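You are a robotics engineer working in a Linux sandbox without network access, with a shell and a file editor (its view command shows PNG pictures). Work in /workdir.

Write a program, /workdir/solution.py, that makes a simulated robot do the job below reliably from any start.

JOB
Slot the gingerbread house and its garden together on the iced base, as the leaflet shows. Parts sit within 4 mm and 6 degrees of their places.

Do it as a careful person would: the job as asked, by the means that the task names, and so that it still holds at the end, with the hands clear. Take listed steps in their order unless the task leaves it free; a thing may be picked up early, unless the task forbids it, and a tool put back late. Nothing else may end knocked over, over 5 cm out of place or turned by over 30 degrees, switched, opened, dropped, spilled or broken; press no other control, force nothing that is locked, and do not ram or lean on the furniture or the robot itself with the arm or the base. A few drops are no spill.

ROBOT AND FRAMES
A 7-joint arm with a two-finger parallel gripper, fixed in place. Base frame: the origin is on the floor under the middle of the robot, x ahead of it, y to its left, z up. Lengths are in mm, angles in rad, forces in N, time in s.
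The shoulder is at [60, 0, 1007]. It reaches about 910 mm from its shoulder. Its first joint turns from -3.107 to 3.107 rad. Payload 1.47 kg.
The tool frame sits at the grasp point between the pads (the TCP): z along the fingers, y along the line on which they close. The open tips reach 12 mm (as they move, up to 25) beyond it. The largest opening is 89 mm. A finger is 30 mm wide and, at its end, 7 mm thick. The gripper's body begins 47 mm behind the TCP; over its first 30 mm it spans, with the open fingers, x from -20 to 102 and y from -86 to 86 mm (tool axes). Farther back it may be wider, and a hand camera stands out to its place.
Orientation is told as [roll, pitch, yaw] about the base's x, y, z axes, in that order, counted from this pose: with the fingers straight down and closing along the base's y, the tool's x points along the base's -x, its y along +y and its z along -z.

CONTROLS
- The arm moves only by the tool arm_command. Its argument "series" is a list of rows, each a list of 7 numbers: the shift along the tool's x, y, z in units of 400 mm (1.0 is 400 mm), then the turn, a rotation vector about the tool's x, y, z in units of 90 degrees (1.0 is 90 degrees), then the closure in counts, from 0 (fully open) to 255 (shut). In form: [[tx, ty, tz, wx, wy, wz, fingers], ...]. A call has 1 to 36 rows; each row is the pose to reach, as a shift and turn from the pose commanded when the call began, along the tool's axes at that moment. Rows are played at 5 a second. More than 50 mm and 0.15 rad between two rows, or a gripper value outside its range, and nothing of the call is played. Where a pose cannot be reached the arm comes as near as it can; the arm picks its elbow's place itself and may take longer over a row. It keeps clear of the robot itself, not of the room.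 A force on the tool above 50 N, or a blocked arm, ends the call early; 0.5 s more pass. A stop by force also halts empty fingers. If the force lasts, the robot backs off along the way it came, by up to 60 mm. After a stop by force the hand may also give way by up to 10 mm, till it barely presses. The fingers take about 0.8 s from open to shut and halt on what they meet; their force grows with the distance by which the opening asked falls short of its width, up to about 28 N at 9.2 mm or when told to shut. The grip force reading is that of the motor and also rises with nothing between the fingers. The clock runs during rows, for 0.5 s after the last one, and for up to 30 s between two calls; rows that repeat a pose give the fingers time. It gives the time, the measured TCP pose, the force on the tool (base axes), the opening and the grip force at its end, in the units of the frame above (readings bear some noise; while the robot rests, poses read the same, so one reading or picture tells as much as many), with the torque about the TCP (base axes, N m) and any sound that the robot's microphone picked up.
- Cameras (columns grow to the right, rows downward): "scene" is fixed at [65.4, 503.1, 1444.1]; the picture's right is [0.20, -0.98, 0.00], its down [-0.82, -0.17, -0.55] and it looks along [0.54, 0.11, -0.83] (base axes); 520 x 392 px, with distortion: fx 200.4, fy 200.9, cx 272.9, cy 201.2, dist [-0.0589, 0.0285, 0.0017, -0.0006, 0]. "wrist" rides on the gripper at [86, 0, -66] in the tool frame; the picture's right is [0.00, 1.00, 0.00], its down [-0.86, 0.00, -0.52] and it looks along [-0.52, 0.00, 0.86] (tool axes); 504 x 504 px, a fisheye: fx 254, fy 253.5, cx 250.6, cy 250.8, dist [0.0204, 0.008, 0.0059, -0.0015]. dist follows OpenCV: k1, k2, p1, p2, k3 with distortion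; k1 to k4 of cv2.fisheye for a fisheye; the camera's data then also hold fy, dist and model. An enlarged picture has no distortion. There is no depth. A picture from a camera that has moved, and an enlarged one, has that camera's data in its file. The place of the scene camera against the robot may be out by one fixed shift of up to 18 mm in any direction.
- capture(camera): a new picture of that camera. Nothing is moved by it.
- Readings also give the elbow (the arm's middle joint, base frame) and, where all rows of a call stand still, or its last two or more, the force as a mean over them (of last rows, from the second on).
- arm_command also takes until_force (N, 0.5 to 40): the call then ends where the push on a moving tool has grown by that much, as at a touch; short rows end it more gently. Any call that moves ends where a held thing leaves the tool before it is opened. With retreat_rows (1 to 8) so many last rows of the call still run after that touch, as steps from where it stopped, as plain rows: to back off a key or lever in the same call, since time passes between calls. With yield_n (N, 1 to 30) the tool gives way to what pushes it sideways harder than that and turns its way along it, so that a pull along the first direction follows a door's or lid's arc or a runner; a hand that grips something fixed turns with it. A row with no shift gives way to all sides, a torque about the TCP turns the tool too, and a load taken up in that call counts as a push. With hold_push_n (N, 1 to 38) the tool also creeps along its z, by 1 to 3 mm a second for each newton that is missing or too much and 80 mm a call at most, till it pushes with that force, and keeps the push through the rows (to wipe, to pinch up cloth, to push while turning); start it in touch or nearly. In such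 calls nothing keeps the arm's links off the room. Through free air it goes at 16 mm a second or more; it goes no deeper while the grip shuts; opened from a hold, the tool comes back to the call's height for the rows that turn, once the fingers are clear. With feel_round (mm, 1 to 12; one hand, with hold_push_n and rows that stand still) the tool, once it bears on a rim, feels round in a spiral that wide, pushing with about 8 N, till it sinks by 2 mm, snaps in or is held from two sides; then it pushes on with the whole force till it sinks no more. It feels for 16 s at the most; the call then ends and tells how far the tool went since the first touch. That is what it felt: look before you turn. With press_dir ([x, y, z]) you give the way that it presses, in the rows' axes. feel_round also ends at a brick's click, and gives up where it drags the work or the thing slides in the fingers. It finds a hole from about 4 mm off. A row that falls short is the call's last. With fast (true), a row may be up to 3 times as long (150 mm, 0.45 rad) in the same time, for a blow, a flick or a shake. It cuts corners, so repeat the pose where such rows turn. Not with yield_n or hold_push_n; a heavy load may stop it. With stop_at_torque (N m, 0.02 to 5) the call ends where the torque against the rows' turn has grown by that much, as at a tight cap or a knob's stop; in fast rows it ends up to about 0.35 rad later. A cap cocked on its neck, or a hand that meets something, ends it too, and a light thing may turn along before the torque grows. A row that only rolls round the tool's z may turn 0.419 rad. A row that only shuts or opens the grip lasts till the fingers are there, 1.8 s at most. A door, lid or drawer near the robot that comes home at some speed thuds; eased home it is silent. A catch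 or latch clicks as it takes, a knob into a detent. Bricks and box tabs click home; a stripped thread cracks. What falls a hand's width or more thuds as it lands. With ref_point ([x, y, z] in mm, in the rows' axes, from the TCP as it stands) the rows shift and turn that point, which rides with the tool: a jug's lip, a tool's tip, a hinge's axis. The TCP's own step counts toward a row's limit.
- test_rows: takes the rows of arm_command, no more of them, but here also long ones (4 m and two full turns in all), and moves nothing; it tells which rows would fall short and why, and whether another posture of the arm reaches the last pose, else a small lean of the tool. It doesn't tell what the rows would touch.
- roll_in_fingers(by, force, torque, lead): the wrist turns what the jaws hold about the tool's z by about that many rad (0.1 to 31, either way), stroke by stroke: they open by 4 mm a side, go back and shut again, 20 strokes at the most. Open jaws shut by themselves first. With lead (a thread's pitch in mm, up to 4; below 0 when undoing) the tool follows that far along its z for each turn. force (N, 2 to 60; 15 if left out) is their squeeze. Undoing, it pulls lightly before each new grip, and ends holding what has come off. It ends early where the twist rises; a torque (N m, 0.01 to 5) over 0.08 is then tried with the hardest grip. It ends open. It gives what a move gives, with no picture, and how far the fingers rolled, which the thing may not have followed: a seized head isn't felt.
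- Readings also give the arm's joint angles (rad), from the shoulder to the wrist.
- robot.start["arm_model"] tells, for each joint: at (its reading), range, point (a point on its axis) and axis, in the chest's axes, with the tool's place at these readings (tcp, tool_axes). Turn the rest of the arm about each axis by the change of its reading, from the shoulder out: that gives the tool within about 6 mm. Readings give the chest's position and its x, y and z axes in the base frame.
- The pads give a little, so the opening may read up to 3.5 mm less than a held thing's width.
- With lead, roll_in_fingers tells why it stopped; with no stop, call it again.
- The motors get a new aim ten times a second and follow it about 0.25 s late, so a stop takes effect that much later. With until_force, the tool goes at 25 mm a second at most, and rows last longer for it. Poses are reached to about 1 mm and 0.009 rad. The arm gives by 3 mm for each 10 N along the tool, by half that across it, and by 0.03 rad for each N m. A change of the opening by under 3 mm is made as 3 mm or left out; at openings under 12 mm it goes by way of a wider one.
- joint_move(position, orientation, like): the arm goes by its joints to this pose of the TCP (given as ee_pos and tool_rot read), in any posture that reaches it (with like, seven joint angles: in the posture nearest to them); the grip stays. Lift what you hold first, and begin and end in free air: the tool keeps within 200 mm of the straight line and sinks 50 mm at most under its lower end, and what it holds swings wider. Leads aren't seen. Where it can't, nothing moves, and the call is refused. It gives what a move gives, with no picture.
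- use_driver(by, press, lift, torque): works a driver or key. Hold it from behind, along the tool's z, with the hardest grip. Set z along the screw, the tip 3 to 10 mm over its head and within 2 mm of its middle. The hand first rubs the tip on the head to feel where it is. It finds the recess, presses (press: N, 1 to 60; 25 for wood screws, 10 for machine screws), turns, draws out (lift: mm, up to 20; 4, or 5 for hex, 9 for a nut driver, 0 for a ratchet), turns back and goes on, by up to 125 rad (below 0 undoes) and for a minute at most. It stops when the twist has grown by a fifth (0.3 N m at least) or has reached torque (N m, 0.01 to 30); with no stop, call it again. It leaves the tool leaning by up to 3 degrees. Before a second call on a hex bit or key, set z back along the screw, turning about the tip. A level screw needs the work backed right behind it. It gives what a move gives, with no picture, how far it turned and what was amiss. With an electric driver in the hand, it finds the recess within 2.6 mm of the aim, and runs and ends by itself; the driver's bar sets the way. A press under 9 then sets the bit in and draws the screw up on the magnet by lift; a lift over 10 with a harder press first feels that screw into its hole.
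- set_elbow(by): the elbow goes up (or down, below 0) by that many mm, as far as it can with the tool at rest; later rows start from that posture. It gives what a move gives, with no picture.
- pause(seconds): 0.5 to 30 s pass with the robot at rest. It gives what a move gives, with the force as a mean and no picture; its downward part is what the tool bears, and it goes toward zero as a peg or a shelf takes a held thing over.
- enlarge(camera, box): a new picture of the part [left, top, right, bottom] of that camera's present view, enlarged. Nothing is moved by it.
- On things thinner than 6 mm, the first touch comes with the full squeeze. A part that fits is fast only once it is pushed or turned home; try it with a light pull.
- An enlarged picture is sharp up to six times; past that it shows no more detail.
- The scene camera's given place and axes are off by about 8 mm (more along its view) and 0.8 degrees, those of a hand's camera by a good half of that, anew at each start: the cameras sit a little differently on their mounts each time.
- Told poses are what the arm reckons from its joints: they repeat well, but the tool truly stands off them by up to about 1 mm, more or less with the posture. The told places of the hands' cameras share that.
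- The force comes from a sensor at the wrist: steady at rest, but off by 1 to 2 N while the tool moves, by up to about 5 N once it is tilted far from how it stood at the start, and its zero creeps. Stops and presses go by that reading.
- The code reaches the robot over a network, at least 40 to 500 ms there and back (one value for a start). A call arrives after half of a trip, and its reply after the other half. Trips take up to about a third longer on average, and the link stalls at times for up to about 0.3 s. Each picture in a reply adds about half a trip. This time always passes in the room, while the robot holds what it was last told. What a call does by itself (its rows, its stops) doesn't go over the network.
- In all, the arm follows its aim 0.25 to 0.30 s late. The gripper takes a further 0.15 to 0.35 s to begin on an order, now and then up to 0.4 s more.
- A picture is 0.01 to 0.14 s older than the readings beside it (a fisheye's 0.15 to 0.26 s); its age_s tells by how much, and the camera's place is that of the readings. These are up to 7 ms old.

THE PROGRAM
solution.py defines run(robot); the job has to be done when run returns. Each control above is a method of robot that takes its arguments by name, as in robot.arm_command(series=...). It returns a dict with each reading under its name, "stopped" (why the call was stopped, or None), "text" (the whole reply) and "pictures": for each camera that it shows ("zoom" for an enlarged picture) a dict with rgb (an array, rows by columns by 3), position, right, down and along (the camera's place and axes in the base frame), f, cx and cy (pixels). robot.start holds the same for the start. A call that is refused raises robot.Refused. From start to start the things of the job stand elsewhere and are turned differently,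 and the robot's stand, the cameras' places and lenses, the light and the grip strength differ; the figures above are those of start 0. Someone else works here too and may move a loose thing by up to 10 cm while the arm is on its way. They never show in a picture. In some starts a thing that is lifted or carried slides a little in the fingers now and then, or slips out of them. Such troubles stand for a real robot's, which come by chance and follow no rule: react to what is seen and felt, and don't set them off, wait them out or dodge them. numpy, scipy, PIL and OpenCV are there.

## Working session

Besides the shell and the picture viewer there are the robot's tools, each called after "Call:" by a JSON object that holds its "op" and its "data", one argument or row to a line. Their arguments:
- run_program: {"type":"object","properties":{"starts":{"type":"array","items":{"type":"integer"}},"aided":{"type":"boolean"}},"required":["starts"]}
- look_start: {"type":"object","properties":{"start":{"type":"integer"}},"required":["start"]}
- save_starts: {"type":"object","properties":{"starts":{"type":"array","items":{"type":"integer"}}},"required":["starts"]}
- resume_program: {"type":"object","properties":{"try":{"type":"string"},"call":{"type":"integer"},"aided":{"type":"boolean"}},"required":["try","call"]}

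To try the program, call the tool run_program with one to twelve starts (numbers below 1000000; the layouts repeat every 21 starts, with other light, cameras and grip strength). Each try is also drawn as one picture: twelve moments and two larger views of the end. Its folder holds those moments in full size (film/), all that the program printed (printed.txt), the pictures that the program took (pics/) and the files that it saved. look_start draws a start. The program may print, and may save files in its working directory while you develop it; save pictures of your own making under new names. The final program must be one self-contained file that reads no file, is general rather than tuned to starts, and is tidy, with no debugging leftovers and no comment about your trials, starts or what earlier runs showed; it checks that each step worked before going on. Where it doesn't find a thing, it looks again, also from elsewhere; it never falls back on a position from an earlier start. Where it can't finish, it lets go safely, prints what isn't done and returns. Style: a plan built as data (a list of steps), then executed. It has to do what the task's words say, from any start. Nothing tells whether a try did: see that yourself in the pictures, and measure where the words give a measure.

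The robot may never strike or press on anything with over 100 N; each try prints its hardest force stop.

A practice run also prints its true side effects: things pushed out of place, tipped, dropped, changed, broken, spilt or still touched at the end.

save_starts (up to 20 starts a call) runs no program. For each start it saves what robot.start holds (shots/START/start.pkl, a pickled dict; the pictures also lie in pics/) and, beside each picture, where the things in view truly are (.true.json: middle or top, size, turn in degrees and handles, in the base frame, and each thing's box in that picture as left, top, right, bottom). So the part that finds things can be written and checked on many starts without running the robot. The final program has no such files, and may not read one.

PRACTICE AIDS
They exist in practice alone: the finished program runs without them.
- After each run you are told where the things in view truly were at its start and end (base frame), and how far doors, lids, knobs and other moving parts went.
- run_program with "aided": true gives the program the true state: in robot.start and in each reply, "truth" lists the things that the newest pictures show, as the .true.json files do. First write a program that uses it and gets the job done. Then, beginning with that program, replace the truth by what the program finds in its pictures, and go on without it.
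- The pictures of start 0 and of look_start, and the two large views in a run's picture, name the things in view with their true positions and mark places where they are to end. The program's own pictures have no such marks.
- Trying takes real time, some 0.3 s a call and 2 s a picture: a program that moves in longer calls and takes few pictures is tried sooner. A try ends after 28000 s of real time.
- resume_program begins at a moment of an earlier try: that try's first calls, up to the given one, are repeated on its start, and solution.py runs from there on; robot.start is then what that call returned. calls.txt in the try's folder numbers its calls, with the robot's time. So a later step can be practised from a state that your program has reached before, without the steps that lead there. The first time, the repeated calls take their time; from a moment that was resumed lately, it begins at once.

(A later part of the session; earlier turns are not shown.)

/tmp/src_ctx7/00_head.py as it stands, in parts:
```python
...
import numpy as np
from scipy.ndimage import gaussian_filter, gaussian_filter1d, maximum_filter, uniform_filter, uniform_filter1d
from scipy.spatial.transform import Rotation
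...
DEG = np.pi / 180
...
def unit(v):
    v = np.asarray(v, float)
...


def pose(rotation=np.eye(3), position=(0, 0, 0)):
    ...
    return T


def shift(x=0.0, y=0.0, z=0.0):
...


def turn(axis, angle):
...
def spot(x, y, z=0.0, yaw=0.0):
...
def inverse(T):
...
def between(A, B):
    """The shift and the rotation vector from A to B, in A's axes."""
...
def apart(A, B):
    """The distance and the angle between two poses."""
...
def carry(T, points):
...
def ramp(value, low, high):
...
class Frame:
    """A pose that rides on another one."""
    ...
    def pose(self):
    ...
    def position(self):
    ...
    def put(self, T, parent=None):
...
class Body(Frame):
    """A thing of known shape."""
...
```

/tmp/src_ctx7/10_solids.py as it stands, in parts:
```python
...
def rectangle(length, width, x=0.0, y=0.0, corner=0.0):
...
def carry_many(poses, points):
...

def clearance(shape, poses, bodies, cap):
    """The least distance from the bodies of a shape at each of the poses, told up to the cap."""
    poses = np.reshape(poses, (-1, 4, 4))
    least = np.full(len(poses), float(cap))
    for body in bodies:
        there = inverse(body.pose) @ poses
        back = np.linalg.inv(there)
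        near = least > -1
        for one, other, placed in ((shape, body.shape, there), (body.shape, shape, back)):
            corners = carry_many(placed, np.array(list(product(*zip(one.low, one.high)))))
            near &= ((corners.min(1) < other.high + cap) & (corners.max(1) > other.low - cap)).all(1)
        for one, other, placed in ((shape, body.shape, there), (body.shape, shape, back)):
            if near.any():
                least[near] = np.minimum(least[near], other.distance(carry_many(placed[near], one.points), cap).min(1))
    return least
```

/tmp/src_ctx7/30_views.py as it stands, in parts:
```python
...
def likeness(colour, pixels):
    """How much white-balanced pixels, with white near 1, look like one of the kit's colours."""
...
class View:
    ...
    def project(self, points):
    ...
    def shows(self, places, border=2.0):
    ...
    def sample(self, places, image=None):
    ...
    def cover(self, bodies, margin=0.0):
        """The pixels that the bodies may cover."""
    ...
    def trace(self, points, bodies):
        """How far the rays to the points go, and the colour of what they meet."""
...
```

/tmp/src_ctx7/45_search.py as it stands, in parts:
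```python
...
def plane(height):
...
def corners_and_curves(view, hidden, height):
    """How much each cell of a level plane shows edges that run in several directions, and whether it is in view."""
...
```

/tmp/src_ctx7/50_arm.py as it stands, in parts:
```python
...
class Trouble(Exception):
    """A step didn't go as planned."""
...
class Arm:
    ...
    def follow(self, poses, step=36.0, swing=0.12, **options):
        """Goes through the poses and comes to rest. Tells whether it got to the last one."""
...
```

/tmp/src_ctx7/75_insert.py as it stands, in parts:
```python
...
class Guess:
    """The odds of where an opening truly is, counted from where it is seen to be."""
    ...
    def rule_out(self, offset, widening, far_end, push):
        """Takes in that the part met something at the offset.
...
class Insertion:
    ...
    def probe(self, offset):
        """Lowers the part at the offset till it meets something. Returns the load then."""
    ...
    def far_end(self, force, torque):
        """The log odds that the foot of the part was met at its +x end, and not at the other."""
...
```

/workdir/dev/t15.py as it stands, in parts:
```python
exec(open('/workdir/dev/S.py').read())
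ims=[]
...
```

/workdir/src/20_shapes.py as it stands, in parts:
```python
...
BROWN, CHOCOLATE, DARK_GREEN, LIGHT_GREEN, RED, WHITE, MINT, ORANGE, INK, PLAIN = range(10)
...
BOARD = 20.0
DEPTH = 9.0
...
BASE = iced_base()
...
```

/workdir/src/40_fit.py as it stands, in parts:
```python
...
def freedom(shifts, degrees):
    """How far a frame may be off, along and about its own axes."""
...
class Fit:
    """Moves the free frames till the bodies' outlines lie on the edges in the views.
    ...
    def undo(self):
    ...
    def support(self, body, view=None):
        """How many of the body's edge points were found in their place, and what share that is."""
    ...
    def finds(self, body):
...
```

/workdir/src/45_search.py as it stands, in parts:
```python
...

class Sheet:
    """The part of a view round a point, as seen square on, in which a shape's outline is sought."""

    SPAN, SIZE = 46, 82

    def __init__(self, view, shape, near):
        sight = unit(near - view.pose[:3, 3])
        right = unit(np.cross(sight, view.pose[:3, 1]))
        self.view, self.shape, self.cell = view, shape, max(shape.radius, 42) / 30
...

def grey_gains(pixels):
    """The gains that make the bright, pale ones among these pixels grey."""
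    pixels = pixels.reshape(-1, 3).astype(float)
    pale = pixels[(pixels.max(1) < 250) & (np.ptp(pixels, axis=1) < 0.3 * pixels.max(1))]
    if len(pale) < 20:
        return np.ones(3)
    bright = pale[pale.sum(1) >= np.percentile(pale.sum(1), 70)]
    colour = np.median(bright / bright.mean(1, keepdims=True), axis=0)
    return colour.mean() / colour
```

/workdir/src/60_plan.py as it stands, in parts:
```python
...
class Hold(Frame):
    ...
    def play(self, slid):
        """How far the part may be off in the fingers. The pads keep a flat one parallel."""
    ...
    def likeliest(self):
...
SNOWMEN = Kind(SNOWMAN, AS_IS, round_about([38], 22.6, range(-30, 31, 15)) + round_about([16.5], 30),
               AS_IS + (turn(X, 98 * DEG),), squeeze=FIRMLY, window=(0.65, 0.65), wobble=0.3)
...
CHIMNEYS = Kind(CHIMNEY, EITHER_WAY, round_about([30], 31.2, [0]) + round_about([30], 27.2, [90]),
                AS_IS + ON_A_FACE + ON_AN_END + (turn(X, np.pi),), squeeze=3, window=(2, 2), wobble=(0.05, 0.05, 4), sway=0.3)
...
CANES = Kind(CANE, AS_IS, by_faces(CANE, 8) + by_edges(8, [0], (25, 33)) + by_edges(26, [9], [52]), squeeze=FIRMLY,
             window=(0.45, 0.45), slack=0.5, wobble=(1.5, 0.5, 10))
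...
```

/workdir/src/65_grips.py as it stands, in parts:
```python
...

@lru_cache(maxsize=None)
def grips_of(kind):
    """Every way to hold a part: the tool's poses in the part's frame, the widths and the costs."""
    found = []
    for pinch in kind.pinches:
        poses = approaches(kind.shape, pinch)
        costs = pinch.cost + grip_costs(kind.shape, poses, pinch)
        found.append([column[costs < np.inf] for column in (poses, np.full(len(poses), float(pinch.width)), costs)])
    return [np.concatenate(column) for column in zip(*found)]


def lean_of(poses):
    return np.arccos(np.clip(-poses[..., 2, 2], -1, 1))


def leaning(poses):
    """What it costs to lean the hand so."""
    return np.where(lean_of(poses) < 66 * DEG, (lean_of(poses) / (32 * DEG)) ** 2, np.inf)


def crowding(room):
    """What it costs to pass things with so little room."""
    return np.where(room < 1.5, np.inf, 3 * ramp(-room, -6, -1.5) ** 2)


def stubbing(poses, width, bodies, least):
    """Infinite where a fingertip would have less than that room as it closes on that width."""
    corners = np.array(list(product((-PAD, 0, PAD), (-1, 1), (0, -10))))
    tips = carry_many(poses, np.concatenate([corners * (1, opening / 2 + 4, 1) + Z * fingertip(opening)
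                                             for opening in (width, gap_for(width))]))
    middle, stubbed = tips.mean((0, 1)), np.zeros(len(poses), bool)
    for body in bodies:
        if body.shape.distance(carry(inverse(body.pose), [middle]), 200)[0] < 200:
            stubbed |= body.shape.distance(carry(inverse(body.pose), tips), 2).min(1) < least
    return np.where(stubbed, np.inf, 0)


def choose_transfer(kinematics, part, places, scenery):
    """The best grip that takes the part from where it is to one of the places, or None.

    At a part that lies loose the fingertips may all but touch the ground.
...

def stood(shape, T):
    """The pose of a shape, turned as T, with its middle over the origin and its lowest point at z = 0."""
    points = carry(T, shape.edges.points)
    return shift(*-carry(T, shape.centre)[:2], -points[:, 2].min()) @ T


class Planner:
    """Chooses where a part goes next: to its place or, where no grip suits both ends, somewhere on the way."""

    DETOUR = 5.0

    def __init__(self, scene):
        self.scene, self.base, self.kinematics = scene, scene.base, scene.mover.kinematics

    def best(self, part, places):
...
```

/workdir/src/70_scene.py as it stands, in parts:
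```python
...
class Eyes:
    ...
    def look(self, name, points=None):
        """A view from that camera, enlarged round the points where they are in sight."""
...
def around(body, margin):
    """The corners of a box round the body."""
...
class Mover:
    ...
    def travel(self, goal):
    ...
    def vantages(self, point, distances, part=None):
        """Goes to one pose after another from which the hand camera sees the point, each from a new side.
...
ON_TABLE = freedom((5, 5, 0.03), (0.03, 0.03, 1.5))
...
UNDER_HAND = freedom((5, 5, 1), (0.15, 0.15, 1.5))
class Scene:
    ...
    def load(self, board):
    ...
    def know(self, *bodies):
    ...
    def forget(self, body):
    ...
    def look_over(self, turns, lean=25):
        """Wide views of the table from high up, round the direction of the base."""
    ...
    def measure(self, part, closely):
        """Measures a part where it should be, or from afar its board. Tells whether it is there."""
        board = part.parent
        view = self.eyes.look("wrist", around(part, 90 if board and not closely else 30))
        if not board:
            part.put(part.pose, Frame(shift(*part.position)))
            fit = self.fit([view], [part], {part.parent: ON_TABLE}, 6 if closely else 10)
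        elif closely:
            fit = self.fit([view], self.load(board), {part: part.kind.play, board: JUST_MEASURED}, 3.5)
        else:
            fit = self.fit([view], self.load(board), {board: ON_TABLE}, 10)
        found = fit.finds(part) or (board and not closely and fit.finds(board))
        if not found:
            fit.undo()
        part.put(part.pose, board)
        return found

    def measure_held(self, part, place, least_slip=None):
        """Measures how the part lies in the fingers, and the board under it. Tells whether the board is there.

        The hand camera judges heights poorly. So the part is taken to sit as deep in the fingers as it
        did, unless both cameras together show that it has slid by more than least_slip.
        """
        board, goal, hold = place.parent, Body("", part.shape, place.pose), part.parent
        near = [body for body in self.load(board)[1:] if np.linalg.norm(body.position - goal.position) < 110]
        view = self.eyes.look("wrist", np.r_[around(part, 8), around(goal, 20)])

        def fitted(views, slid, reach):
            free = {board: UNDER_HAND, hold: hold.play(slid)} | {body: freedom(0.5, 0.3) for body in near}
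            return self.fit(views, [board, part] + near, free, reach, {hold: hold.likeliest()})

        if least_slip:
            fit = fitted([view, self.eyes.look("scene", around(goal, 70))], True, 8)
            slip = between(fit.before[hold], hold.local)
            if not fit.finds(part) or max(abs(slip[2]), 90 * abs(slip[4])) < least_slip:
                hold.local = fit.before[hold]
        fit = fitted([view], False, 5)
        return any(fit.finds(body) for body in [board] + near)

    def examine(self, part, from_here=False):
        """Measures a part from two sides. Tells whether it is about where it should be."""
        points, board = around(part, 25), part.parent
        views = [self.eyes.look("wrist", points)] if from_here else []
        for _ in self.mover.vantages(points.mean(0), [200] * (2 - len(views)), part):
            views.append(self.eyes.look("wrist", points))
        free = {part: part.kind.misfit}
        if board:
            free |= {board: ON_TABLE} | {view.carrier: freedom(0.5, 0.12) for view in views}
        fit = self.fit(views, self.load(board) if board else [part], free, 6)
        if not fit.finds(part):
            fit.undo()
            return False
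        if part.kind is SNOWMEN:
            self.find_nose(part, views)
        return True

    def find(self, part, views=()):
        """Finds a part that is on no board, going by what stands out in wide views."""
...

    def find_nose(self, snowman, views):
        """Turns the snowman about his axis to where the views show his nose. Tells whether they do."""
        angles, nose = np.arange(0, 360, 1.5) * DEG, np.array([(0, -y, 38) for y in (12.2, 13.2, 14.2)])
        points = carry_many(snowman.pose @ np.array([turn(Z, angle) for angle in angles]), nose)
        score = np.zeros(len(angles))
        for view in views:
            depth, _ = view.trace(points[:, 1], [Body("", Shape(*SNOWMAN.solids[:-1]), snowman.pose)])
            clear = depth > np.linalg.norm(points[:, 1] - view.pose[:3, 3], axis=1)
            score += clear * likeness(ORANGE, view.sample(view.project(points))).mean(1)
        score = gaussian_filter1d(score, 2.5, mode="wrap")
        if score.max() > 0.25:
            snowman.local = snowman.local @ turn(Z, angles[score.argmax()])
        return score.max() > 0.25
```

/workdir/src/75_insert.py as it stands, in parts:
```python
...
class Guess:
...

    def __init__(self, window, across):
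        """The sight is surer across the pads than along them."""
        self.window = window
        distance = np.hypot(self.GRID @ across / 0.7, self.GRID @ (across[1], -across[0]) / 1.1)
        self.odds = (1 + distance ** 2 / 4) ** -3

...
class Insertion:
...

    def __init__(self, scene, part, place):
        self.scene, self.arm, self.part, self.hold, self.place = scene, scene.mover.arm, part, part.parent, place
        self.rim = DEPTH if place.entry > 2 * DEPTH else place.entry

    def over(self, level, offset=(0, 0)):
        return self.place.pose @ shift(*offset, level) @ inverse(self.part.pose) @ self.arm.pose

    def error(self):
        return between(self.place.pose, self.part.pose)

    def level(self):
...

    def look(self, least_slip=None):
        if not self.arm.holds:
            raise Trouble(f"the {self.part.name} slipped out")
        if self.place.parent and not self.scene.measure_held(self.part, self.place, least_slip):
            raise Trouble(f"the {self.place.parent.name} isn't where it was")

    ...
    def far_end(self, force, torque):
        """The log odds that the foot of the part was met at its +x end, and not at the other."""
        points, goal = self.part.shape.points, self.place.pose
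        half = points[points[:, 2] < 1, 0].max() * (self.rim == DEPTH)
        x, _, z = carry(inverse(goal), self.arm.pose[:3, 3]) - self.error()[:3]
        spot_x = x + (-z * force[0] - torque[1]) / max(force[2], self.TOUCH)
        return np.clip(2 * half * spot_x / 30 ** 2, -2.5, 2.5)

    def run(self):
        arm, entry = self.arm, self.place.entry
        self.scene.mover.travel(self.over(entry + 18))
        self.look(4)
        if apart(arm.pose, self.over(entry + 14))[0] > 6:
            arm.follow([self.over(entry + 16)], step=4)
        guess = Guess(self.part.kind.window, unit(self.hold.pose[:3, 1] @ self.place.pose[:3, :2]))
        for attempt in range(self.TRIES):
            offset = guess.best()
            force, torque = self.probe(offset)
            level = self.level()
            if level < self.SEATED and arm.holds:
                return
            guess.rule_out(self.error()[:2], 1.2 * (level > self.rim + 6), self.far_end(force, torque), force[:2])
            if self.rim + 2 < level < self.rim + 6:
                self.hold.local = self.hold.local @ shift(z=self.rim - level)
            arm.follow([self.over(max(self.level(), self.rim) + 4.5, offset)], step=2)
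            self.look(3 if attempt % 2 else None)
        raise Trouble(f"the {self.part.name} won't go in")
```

```bash
cd /workdir; python3 - <<'E'
import sys,re; sys.path.insert(0,'/workdir/dev'); from ed import sub
s=open('src/45_search.py').read()
a=s.index('class Sheet:'); b=s.index('def grey_gains')
s=s[:a]+'''@lru_cache(maxsize=None)
def skin_of(shape):
    """Points spread over the coloured skin of a shape, with their normals and colours."""
    points = np.random.default_rng(0).uniform(shape.low - 1, shape.high + 1, (60000, 3))
    points = points[np.abs(shape.distance(points)) < 0.4]
    nearest = np.argmin([solid.distance(points, 3) + 0.3 * (solid.colour == PLAIN) for solid in shape.solids], 0)
    colours = np.array([solid.colour for solid in shape.solids])[nearest]
    points, colours = (column[colours < WHITE][:120] for column in (points, colours))
    slopes = [shape.distance(points + step) - shape.distance(points - step) for step in 0.6 * np.eye(3)]
    return points, unit(np.stack(slopes, -1)), colours


class Sheet:
    """What a view shows round a point: where it has a lost part's colours, and nothing known explains them."""

    CELL, HALF = 1.5, 110

    def __init__(self, view, shape, near, known):
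        eye = view.pose[:3, 3]
        sight, self.distance = unit(near - eye), np.linalg.norm(near - eye)
        right = unit(np.cross(sight, view.pose[:3, 1]))
        self.frame = pose(np.c_[right, np.cross(sight, right), sight], eye)
        steps = np.arange(-self.HALF, self.HALF + 1) * self.CELL
        points = carry(self.frame, np.stack(np.meshgrid(steps, steps, self.distance, indexing="ij"), -1)[:, :, 0])
        places = view.project(points)
        depth, expected = (column.reshape(len(steps), -1) for column in view.trace(points.reshape(-1, 3), known))
        seen = view.shows(places, 3) & (view.sample(places, view.cover([view.hand], 2)) == 0)
        seen[[0, -1]] = seen[:, [0, -1]] = False
        self.depth = np.float32(minimum_filter(depth * (unit(points - eye) @ sight), 3) + 3)
        pixels, self.evidence = view.sample(places, cv2.GaussianBlur(view.pixels, None, 1)), np.zeros((WHITE,) + seen.shape)
        for colour in set(skin_of(shape)[2]):
            like = grey_closing(likeness(colour, pixels), 4)
            like -= grey_opening(np.maximum(like, ~seen), int(2 * shape.radius / self.CELL))
            explained = maximum_filter(np.isin(expected, (colour, PLAIN)), 3)
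            self.evidence[colour] = np.minimum(2 * like - 1, np.where(explained, 0.15, 1)) * seen

    def speaks_for(self, points, colours):
        """From -1 to 1, for points in the sheet's frame; 0 where they would be hidden."""
        cells = points[..., :2] * (self.distance / self.CELL / np.maximum(points[..., 2:], 1)) + (self.HALF + 0.5)
        i, j = np.moveaxis(cells.astype(int).clip(0, 2 * self.HALF), -1, 0)
        return self.evidence[colours, i, j] * (points[..., 2] < self.depth[i, j])

    def agreement(self, poses, points, normals, colours):
        """How much of a skin, at each of the poses, shows its colours."""
        poses = np.float32(inverse(self.frame) @ poses)
        facing = -(unit(poses[:, None, :3, 3]) @ poses[:, :3, :3])[:, 0] @ normals.T
        return (self.speaks_for(carry_many(poses, np.float32(points)), colours) * np.maximum(facing, 0)).mean(1)


def likely_poses(sheets, kind, near, floors):
    """The poses of a part that best explain the sheets: some at rest on one of the floors, and some turned any way."""
    rng, shape, count = np.random.default_rng(0), kind.shape, 20000
    skin, middle = skin_of(shape), shift(*shape.centre)
    cloud = rng.uniform((*near[:2] - 150, floors[0]), (*near[:2] + 150, floors[0] + 150), (10 * count, 3))
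    says = np.array([np.max([sheet.speaks_for(carry(inverse(sheet.frame), cloud), colour) for colour in set(skin[2])], 0)
                     for sheet in sheets])
    odds = np.exp(2.5 * says.sum(0)) * (says.max(0) > 0) + 1e-9
    seeds = rng.choice(cloud, count, p=odds / odds.sum())
    level = rng.choice([spot(0, 0, floor, yaw * DEG) @ stood(shape, rest)
                        for floor, yaw, rest in product(floors, range(0, 360, 5), kind.rests)], count)
    askew = np.tile(np.eye(4), (count, 1, 1))
    askew[:, :3, :3] = Rotation.from_quat(rng.normal(size=(count, 4))).as_matrix()

    def scores(poses):
        return sum(sheet.agreement(poses @ inverse(middle), *skin) for sheet in sheets)

    found = []
    for poses, free, wanted in ((level, np.array([1, 1, 0, 0, 0, 1]), 2), (askew, np.ones(6), 5)):
        touching = carry_many(poses, rng.choice(skin[0], (count, 1)))[:, 0]
        poses[:, :3, 3] += (seeds - touching) * free[:3]
        poses = poses @ middle
        poses = poses[np.argsort(-scores(poses))[:200]]
        for size in np.geomspace(1, 0.1, 14):
            steps = rng.normal(size=(len(poses), 24, 6)) * free * size * freedom(0.15 * shape.radius, 14)
            steps[:, 0] = 0
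            tries = poses[:, None].repeat(24, 1)
            tries[..., :3, :3] = (Rotation.from_rotvec(steps[..., 3:].reshape(-1, 3)).as_matrix().reshape(-1, 24, 3, 3)
                                  @ tries[..., :3, :3])
            tries[..., :3, 3] += steps[..., :3]
            poses = tries[np.arange(len(poses)), scores(tries.reshape(-1, 4, 4)).reshape(-1, 24).argmax(1)]
        best = []
        for T in poses[np.argsort(-scores(poses))] @ inverse(middle):
            outline = carry(T, shape.points[::10])
            if all(shape.distance(carry(inverse(other), outline), 20).max() > 0.15 * shape.radius for other in best):
                best.append(T)
            if len(best) == wanted:
                break
        found += best
    return found


'''+s[b:]
open('src/45_search.py','w').write(s)
sub('00_head.py','from scipy.ndimage import gaussian_filter, gaussian_filter1d, maximum_filter, uniform_filter, uniform_filter1d','''from scipy.ndimage import (gaussian_filter, gaussian_filter1d, grey_closing, grey_opening, maximum_filter,
                           minimum_filter, uniform_filter, uniform_filter1d)''')
# stood moves to the solids
s=open('src/65_grips.py').read(); a=s.index('def stood'); b=s.index('class Planner')
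st=s[a:b]; open('src/65_grips.py','w').write(s[:a]+s[b:])
sub('10_solids.py','def clearance(',st+'def clearance(')

s=open('src/70_scene.py').read()
a=s.index('    def measure_held'); b=s.index('    def find_nose')
s=s[:a]+'''    def measure_held(self, part, place, least_slip=None):
        """Measures how the part lies in the fingers, and the board under it. Tells whether the board is there.

        The hand camera judges heights poorly. So the part is taken to sit as deep in the fingers as it
        did, unless both cameras together show that it has slid by more than least_slip.
        """
        board, goal, hold = place.parent, Body("", part.shape, place.goal()), part.parent
        near = [body for body in self.load(board)[1:] if np.linalg.norm(body.position - goal.position) < 110]
        view = self.eyes.look("wrist", np.r_[around(part, 8), around(goal, 20)])

        def fitted(views, slid, reach):
            free = {board: UNDER_HAND, hold: hold.play(slid)} | {body: freedom(0.5, 0.3) for body in near}
            return self.fit(views, [board, part] + near, free, reach, {hold: hold.likeliest()})

        if least_slip:
            fit = fitted([view, self.eyes.look("scene", around(goal, 70))], True, 8)
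            slip = between(fit.before[hold], hold.local)
            if not fit.finds(part) or max(abs(slip[2]), 140 * abs(slip[4])) < least_slip:
                hold.local = fit.before[hold]
        fit = fitted([view], False, 5)
        if part.kind is CANES:
            self.count_stripes(view, part, fit.before[hold])
        return any(fit.finds(body) for body in [board] + near)

    def count_stripes(self, view, cane, before):
        """Finds the tilt of a held cane. Its stripes look alike, so the fit starts from several."""
        hold, results = cane.parent, []
        start, prior = before @ shift(y=between(before, hold.local)[1]), hold.likeliest()
        for angle in (0, 3, -3, 6, -6):
            hold.local = start @ turn(Y, angle * DEG)
            fit = self.fit([view], [cane], {hold: freedom((1.5, 0.05, 0.02), (0.15, 3, 0.15))}, 2.5, {hold: start})
            results.append((fit.support(cane)[0] * (1 - 0.01 * abs(angle)), hold.local))
        hold.local = max(results, key=lambda result: result[0])[1]

    def examine(self, part, from_here=False):
        """Measures a part from two sides. Tells whether it is about where it should be."""
        points, board = around(part, 25), part.parent
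        views = [self.eyes.look("wrist", points)] if from_here else []
        for _ in self.mover.vantages(points.mean(0), [200] * (2 - len(views)), part):
            views.append(self.eyes.look("wrist", points))
        free = {part: part.kind.misfit if board else freedom(3, 5)}
        if board:
            free |= {board: ON_TABLE} | {view.carrier: freedom(0.5, 0.12) for view in views}
        fit = self.fit(views, self.load(board) if board else [part], free, 6)
        if not fit.finds(part):
            fit.undo()
            return False
        if not board:
            self.lay_level(part)
        if part.kind is SNOWMEN:
            self.find_nose(part, views)
        return True

    def floors(self):
        return self.table.position[2] + np.array([0, BOARD, -BASE.low[2]])

    def lay_level(self, part):
        """Takes a part that is seen all but at rest on the table or on a board to lie just so."""
        ups = [part.pose[:3, :3] @ rest[2, :3] for rest in part.kind.rests]
        up, middle = max(ups, key=lambda up: up[2]), part.middle
        if up[2] > np.cos(4 * DEG):
            T = stood(part.shape, turn(np.cross(up, Z), 1) @ pose(part.pose[:3, :3]))
            ground = [self.table] + list(self.boards.values())
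            for floor in self.floors():
                there = shift(*middle[:2], floor) @ T
                if abs(carry(there, part.shape.centre)[2] - middle[2]) < 3:
                    if abs(clearance(part.shape, there, ground, 1)[0]) < 0.5:
                        return part.put(there)

    def find(self, part, views=()):
        """Finds a part that isn't where it should be."""
        self.forget(part)
        tried = []
        for point in self.hunches(part, views):
            if sum(np.linalg.norm(point - other) < 30 for other in tried) < 2:
                tried.append(point)
                if self.identify(part, point):
                    return
        raise Trouble(f"the {part.name} isn't to be seen")

    def hunches(self, part, views):
        """Where to look for a part: where it was last, wherever something stands out, and on the boards."""
        height = self.table.position[2] + 28
        if not views:
            yield np.r_[part.middle[:2], height]
        for turns in ((0, 40, -40), (20, -20, -65, 65), (0, 45, 90, -45, -90)):
            yield from self.oddities(views or self.look_over(turns), height)[:4]
            for board in sorted(self.boards.values(), key=lambda board: np.linalg.norm(board.position - part.middle)):
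                yield np.r_[carry(board.pose, board.shape.centre)[:2], height]
            views = ()

    def oddities(self, views, height):
        """Points within reach where the views show something unknown on the table, the plainest first."""
        known, cells = [body for body in self.bodies if body is not self.table], plane(height)
        busy, seen = sum(corners_and_curves(view, view.cover(known + [view.hand], 4) | view.cover(
            [body for body in known if body is self.leaflet], 20), height) for view in views)
        reach = np.linalg.norm((cells - self.mover.kinematics.points[1])[..., :2], axis=-1)
        score = busy / (seen + 1) * (reach > 250) * (reach < 950)
        for body in known:
            if body.parent is None:
                margin = 28 if body is self.leaflet else 8
                score *= body.shape.distance(carry(inverse(body.pose), cells - 18 * Z), 30) > margin
        peaks = (score == maximum_filter(score, 19)) & (score > 0.03)
        return cells[peaks][np.argsort(-score[peaks])]

    def identify(self, part, point):
        """Looks from several sides whether the part is near the point, and measures how it lies."""
        box = point + np.c_[rectangle(230, 230), np.zeros(4)]
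        views = [self.eyes.look("wrist", box) for _ in self.mover.vantages(point, (240, 240, 240))]
        if len(views) > 1 and self.recognise(part, point, views):
            self.know(part)
            if part.kind is SNOWMEN:
                self.find_nose(part, views)
            if self.examine(part):
                return True
        self.forget(part)
        return False

    def recognise(self, part, point, views):
        """Puts the part where its outline fits the views best. Tells whether it does fit."""
        known = [body for body in self.bodies if body is not self.table]
        ghost, middle = Body(part.name, part.shape, np.eye(4)), shift(*part.shape.centre)

        def tried(T):
            ghost.put(T, Frame(T @ middle))
            fit = Fit(views, [ghost], {ghost.parent: freedom(4, 6)}, self.bodies + [ghost], 4)
            found, share = fit.support(ghost)
            adrift = ramp(abs(clearance(part.shape, ghost.pose, self.bodies, 10)[0]), 2.5, 8)
            return found * share ** 2 * (1 - 0.8 * adrift), found > 30 and share > 0.55, ghost.pose

        def best(results):
            return max(results, key=lambda result: result[0])

        sheets = [Sheet(view, part.shape, point, known) for view in views]
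        first = best(map(tried, likely_poses(sheets, part.kind, point, self.floors()[:2])))
        flips = Rotation.create_group("O" if part.kind is CHIMNEYS else "D2").as_matrix()
        _, fits, T = best([first] + [tried(first[2] @ middle @ pose(R) @ inverse(middle)) for R in flips])
        if fits:
            part.put(T)
        return fits

'''+s[b:]
s=s.replace("        start, prior = before @ shift(y=between(before, hold.local)[1]), hold.likeliest()\n","        start = before @ shift(y=between(before, hold.local)[1])\n")
s=s.replace("part.put(part.pose, Frame(shift(*part.position)))","part.put(part.pose, Frame(shift(*part.middle)))")
open('src/70_scene.py','w').write(s)

s=open('src/75_insert.py').read()
s=s.replace('''    def __init__(self, window, across):
        """The sight is surer across the pads than along them."""
        self.window = window
        distance = np.hypot(self.GRID @ across / 0.7, self.GRID @ (across[1], -across[0]) / 1.1)
''','''    def __init__(self, window, across, doubt):
        """The sight is surer across the pads than along them."""
        self.window = window
        distance = np.hypot(self.GRID @ across / 0.7, self.GRID @ (across[1], -across[0]) / 1.1) / doubt
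''')
s=s.replace('''    def __init__(self, scene, part, place):
        self.scene, self.arm, self.part, self.hold, self.place = scene, scene.mover.arm, part, part.parent, place
        self.rim = DEPTH if place.entry > 2 * DEPTH else place.entry

    def over(self, level, offset=(0, 0)):
        return self.place.pose @ shift(*offset, level) @ inverse(self.part.pose) @ self.arm.pose

    def error(self):
        return between(self.place.pose, self.part.pose)
''','''    def __init__(self, scene, part):
        self.scene, self.arm, self.part, self.hold = scene, scene.mover.arm, part, part.parent
        self.place, self.doubt = self.hold.place, 1 if self.hold.origin.parent else 1.5
        self.rim = DEPTH if self.place.entry > 2 * DEPTH else self.place.entry

    def over(self, level, offset=(0, 0)):
        return self.place.goal(offset, level) @ inverse(self.part.pose) @ self.arm.pose

    def error(self):
        return between(self.place.pose, self.part.pose @ inverse(self.place.stance))
''')
s=s.replace('''    def look(self, least_slip=None):
        if not self.arm.holds:
            raise Trouble(f"the {self.part.name} slipped out")
        if self.place.parent and not self.scene.measure_held(self.part, self.place, least_slip):
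''','''    def look(self, wary=False):
        if not self.arm.holds:
            raise Trouble(f"the {self.part.name} slipped out")
        if self.place.parent and not self.scene.measure_held(self.part, self.place, wary * 6 / self.doubt):
''')
s=s.replace("points, goal = self.part.shape.points, self.place.pose","points, goal = carry(self.place.stance, self.part.shape.points), self.place.pose")
a=s.index('    def run(self):')
s=s[:a]+'''    def first_guess(self):
        return Guess(self.place.window, unit(self.hold.pose[:3, 1] @ self.place.pose[:3, :2]), self.doubt)

    def run(self):
        arm, hold, entry = self.arm, self.hold, self.place.entry
        self.scene.mover.travel(self.over(entry + 18))
        self.look(wary=True)
        if apart(arm.pose, self.over(entry + 14))[0] > 6:
            arm.follow([self.over(entry + 16)], step=4)
        guess = self.first_guess()
        for attempt in range(self.TRIES):
            offset = guess.best()
            force, torque = self.probe(offset)
            level = self.level()
            early = level - (entry if level > entry - 4 else self.rim)
            if arm.holds and (self.place.parent is None or (level < self.SEATED and early < 2)):
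                return
            if 2 <= early < 8:
                hold.local = hold.local @ shift(z=-early / (hold.pose[:3, 2] @ self.place.pose[:3, 2]))
                guess = self.first_guess()
            else:
                guess.rule_out(self.error()[:2], 1.2 * (level > self.rim + 6), self.far_end(force, torque), force[:2])
            arm.follow([self.over(max(self.level(), self.rim) + 4.5, offset)], step=2)
            self.look(wary=attempt % 2)
        raise Trouble(f"the {self.part.name} won't go in")


'''
open('src/75_insert.py','w').write(s)
E
grep -n "BROWN, CHOC" src/20_shapes.py
```

```text
5:BROWN, CHOCOLATE, DARK_GREEN, LIGHT_GREEN, RED, WHITE, MINT, ORANGE, INK, PLAIN = range(10)
```

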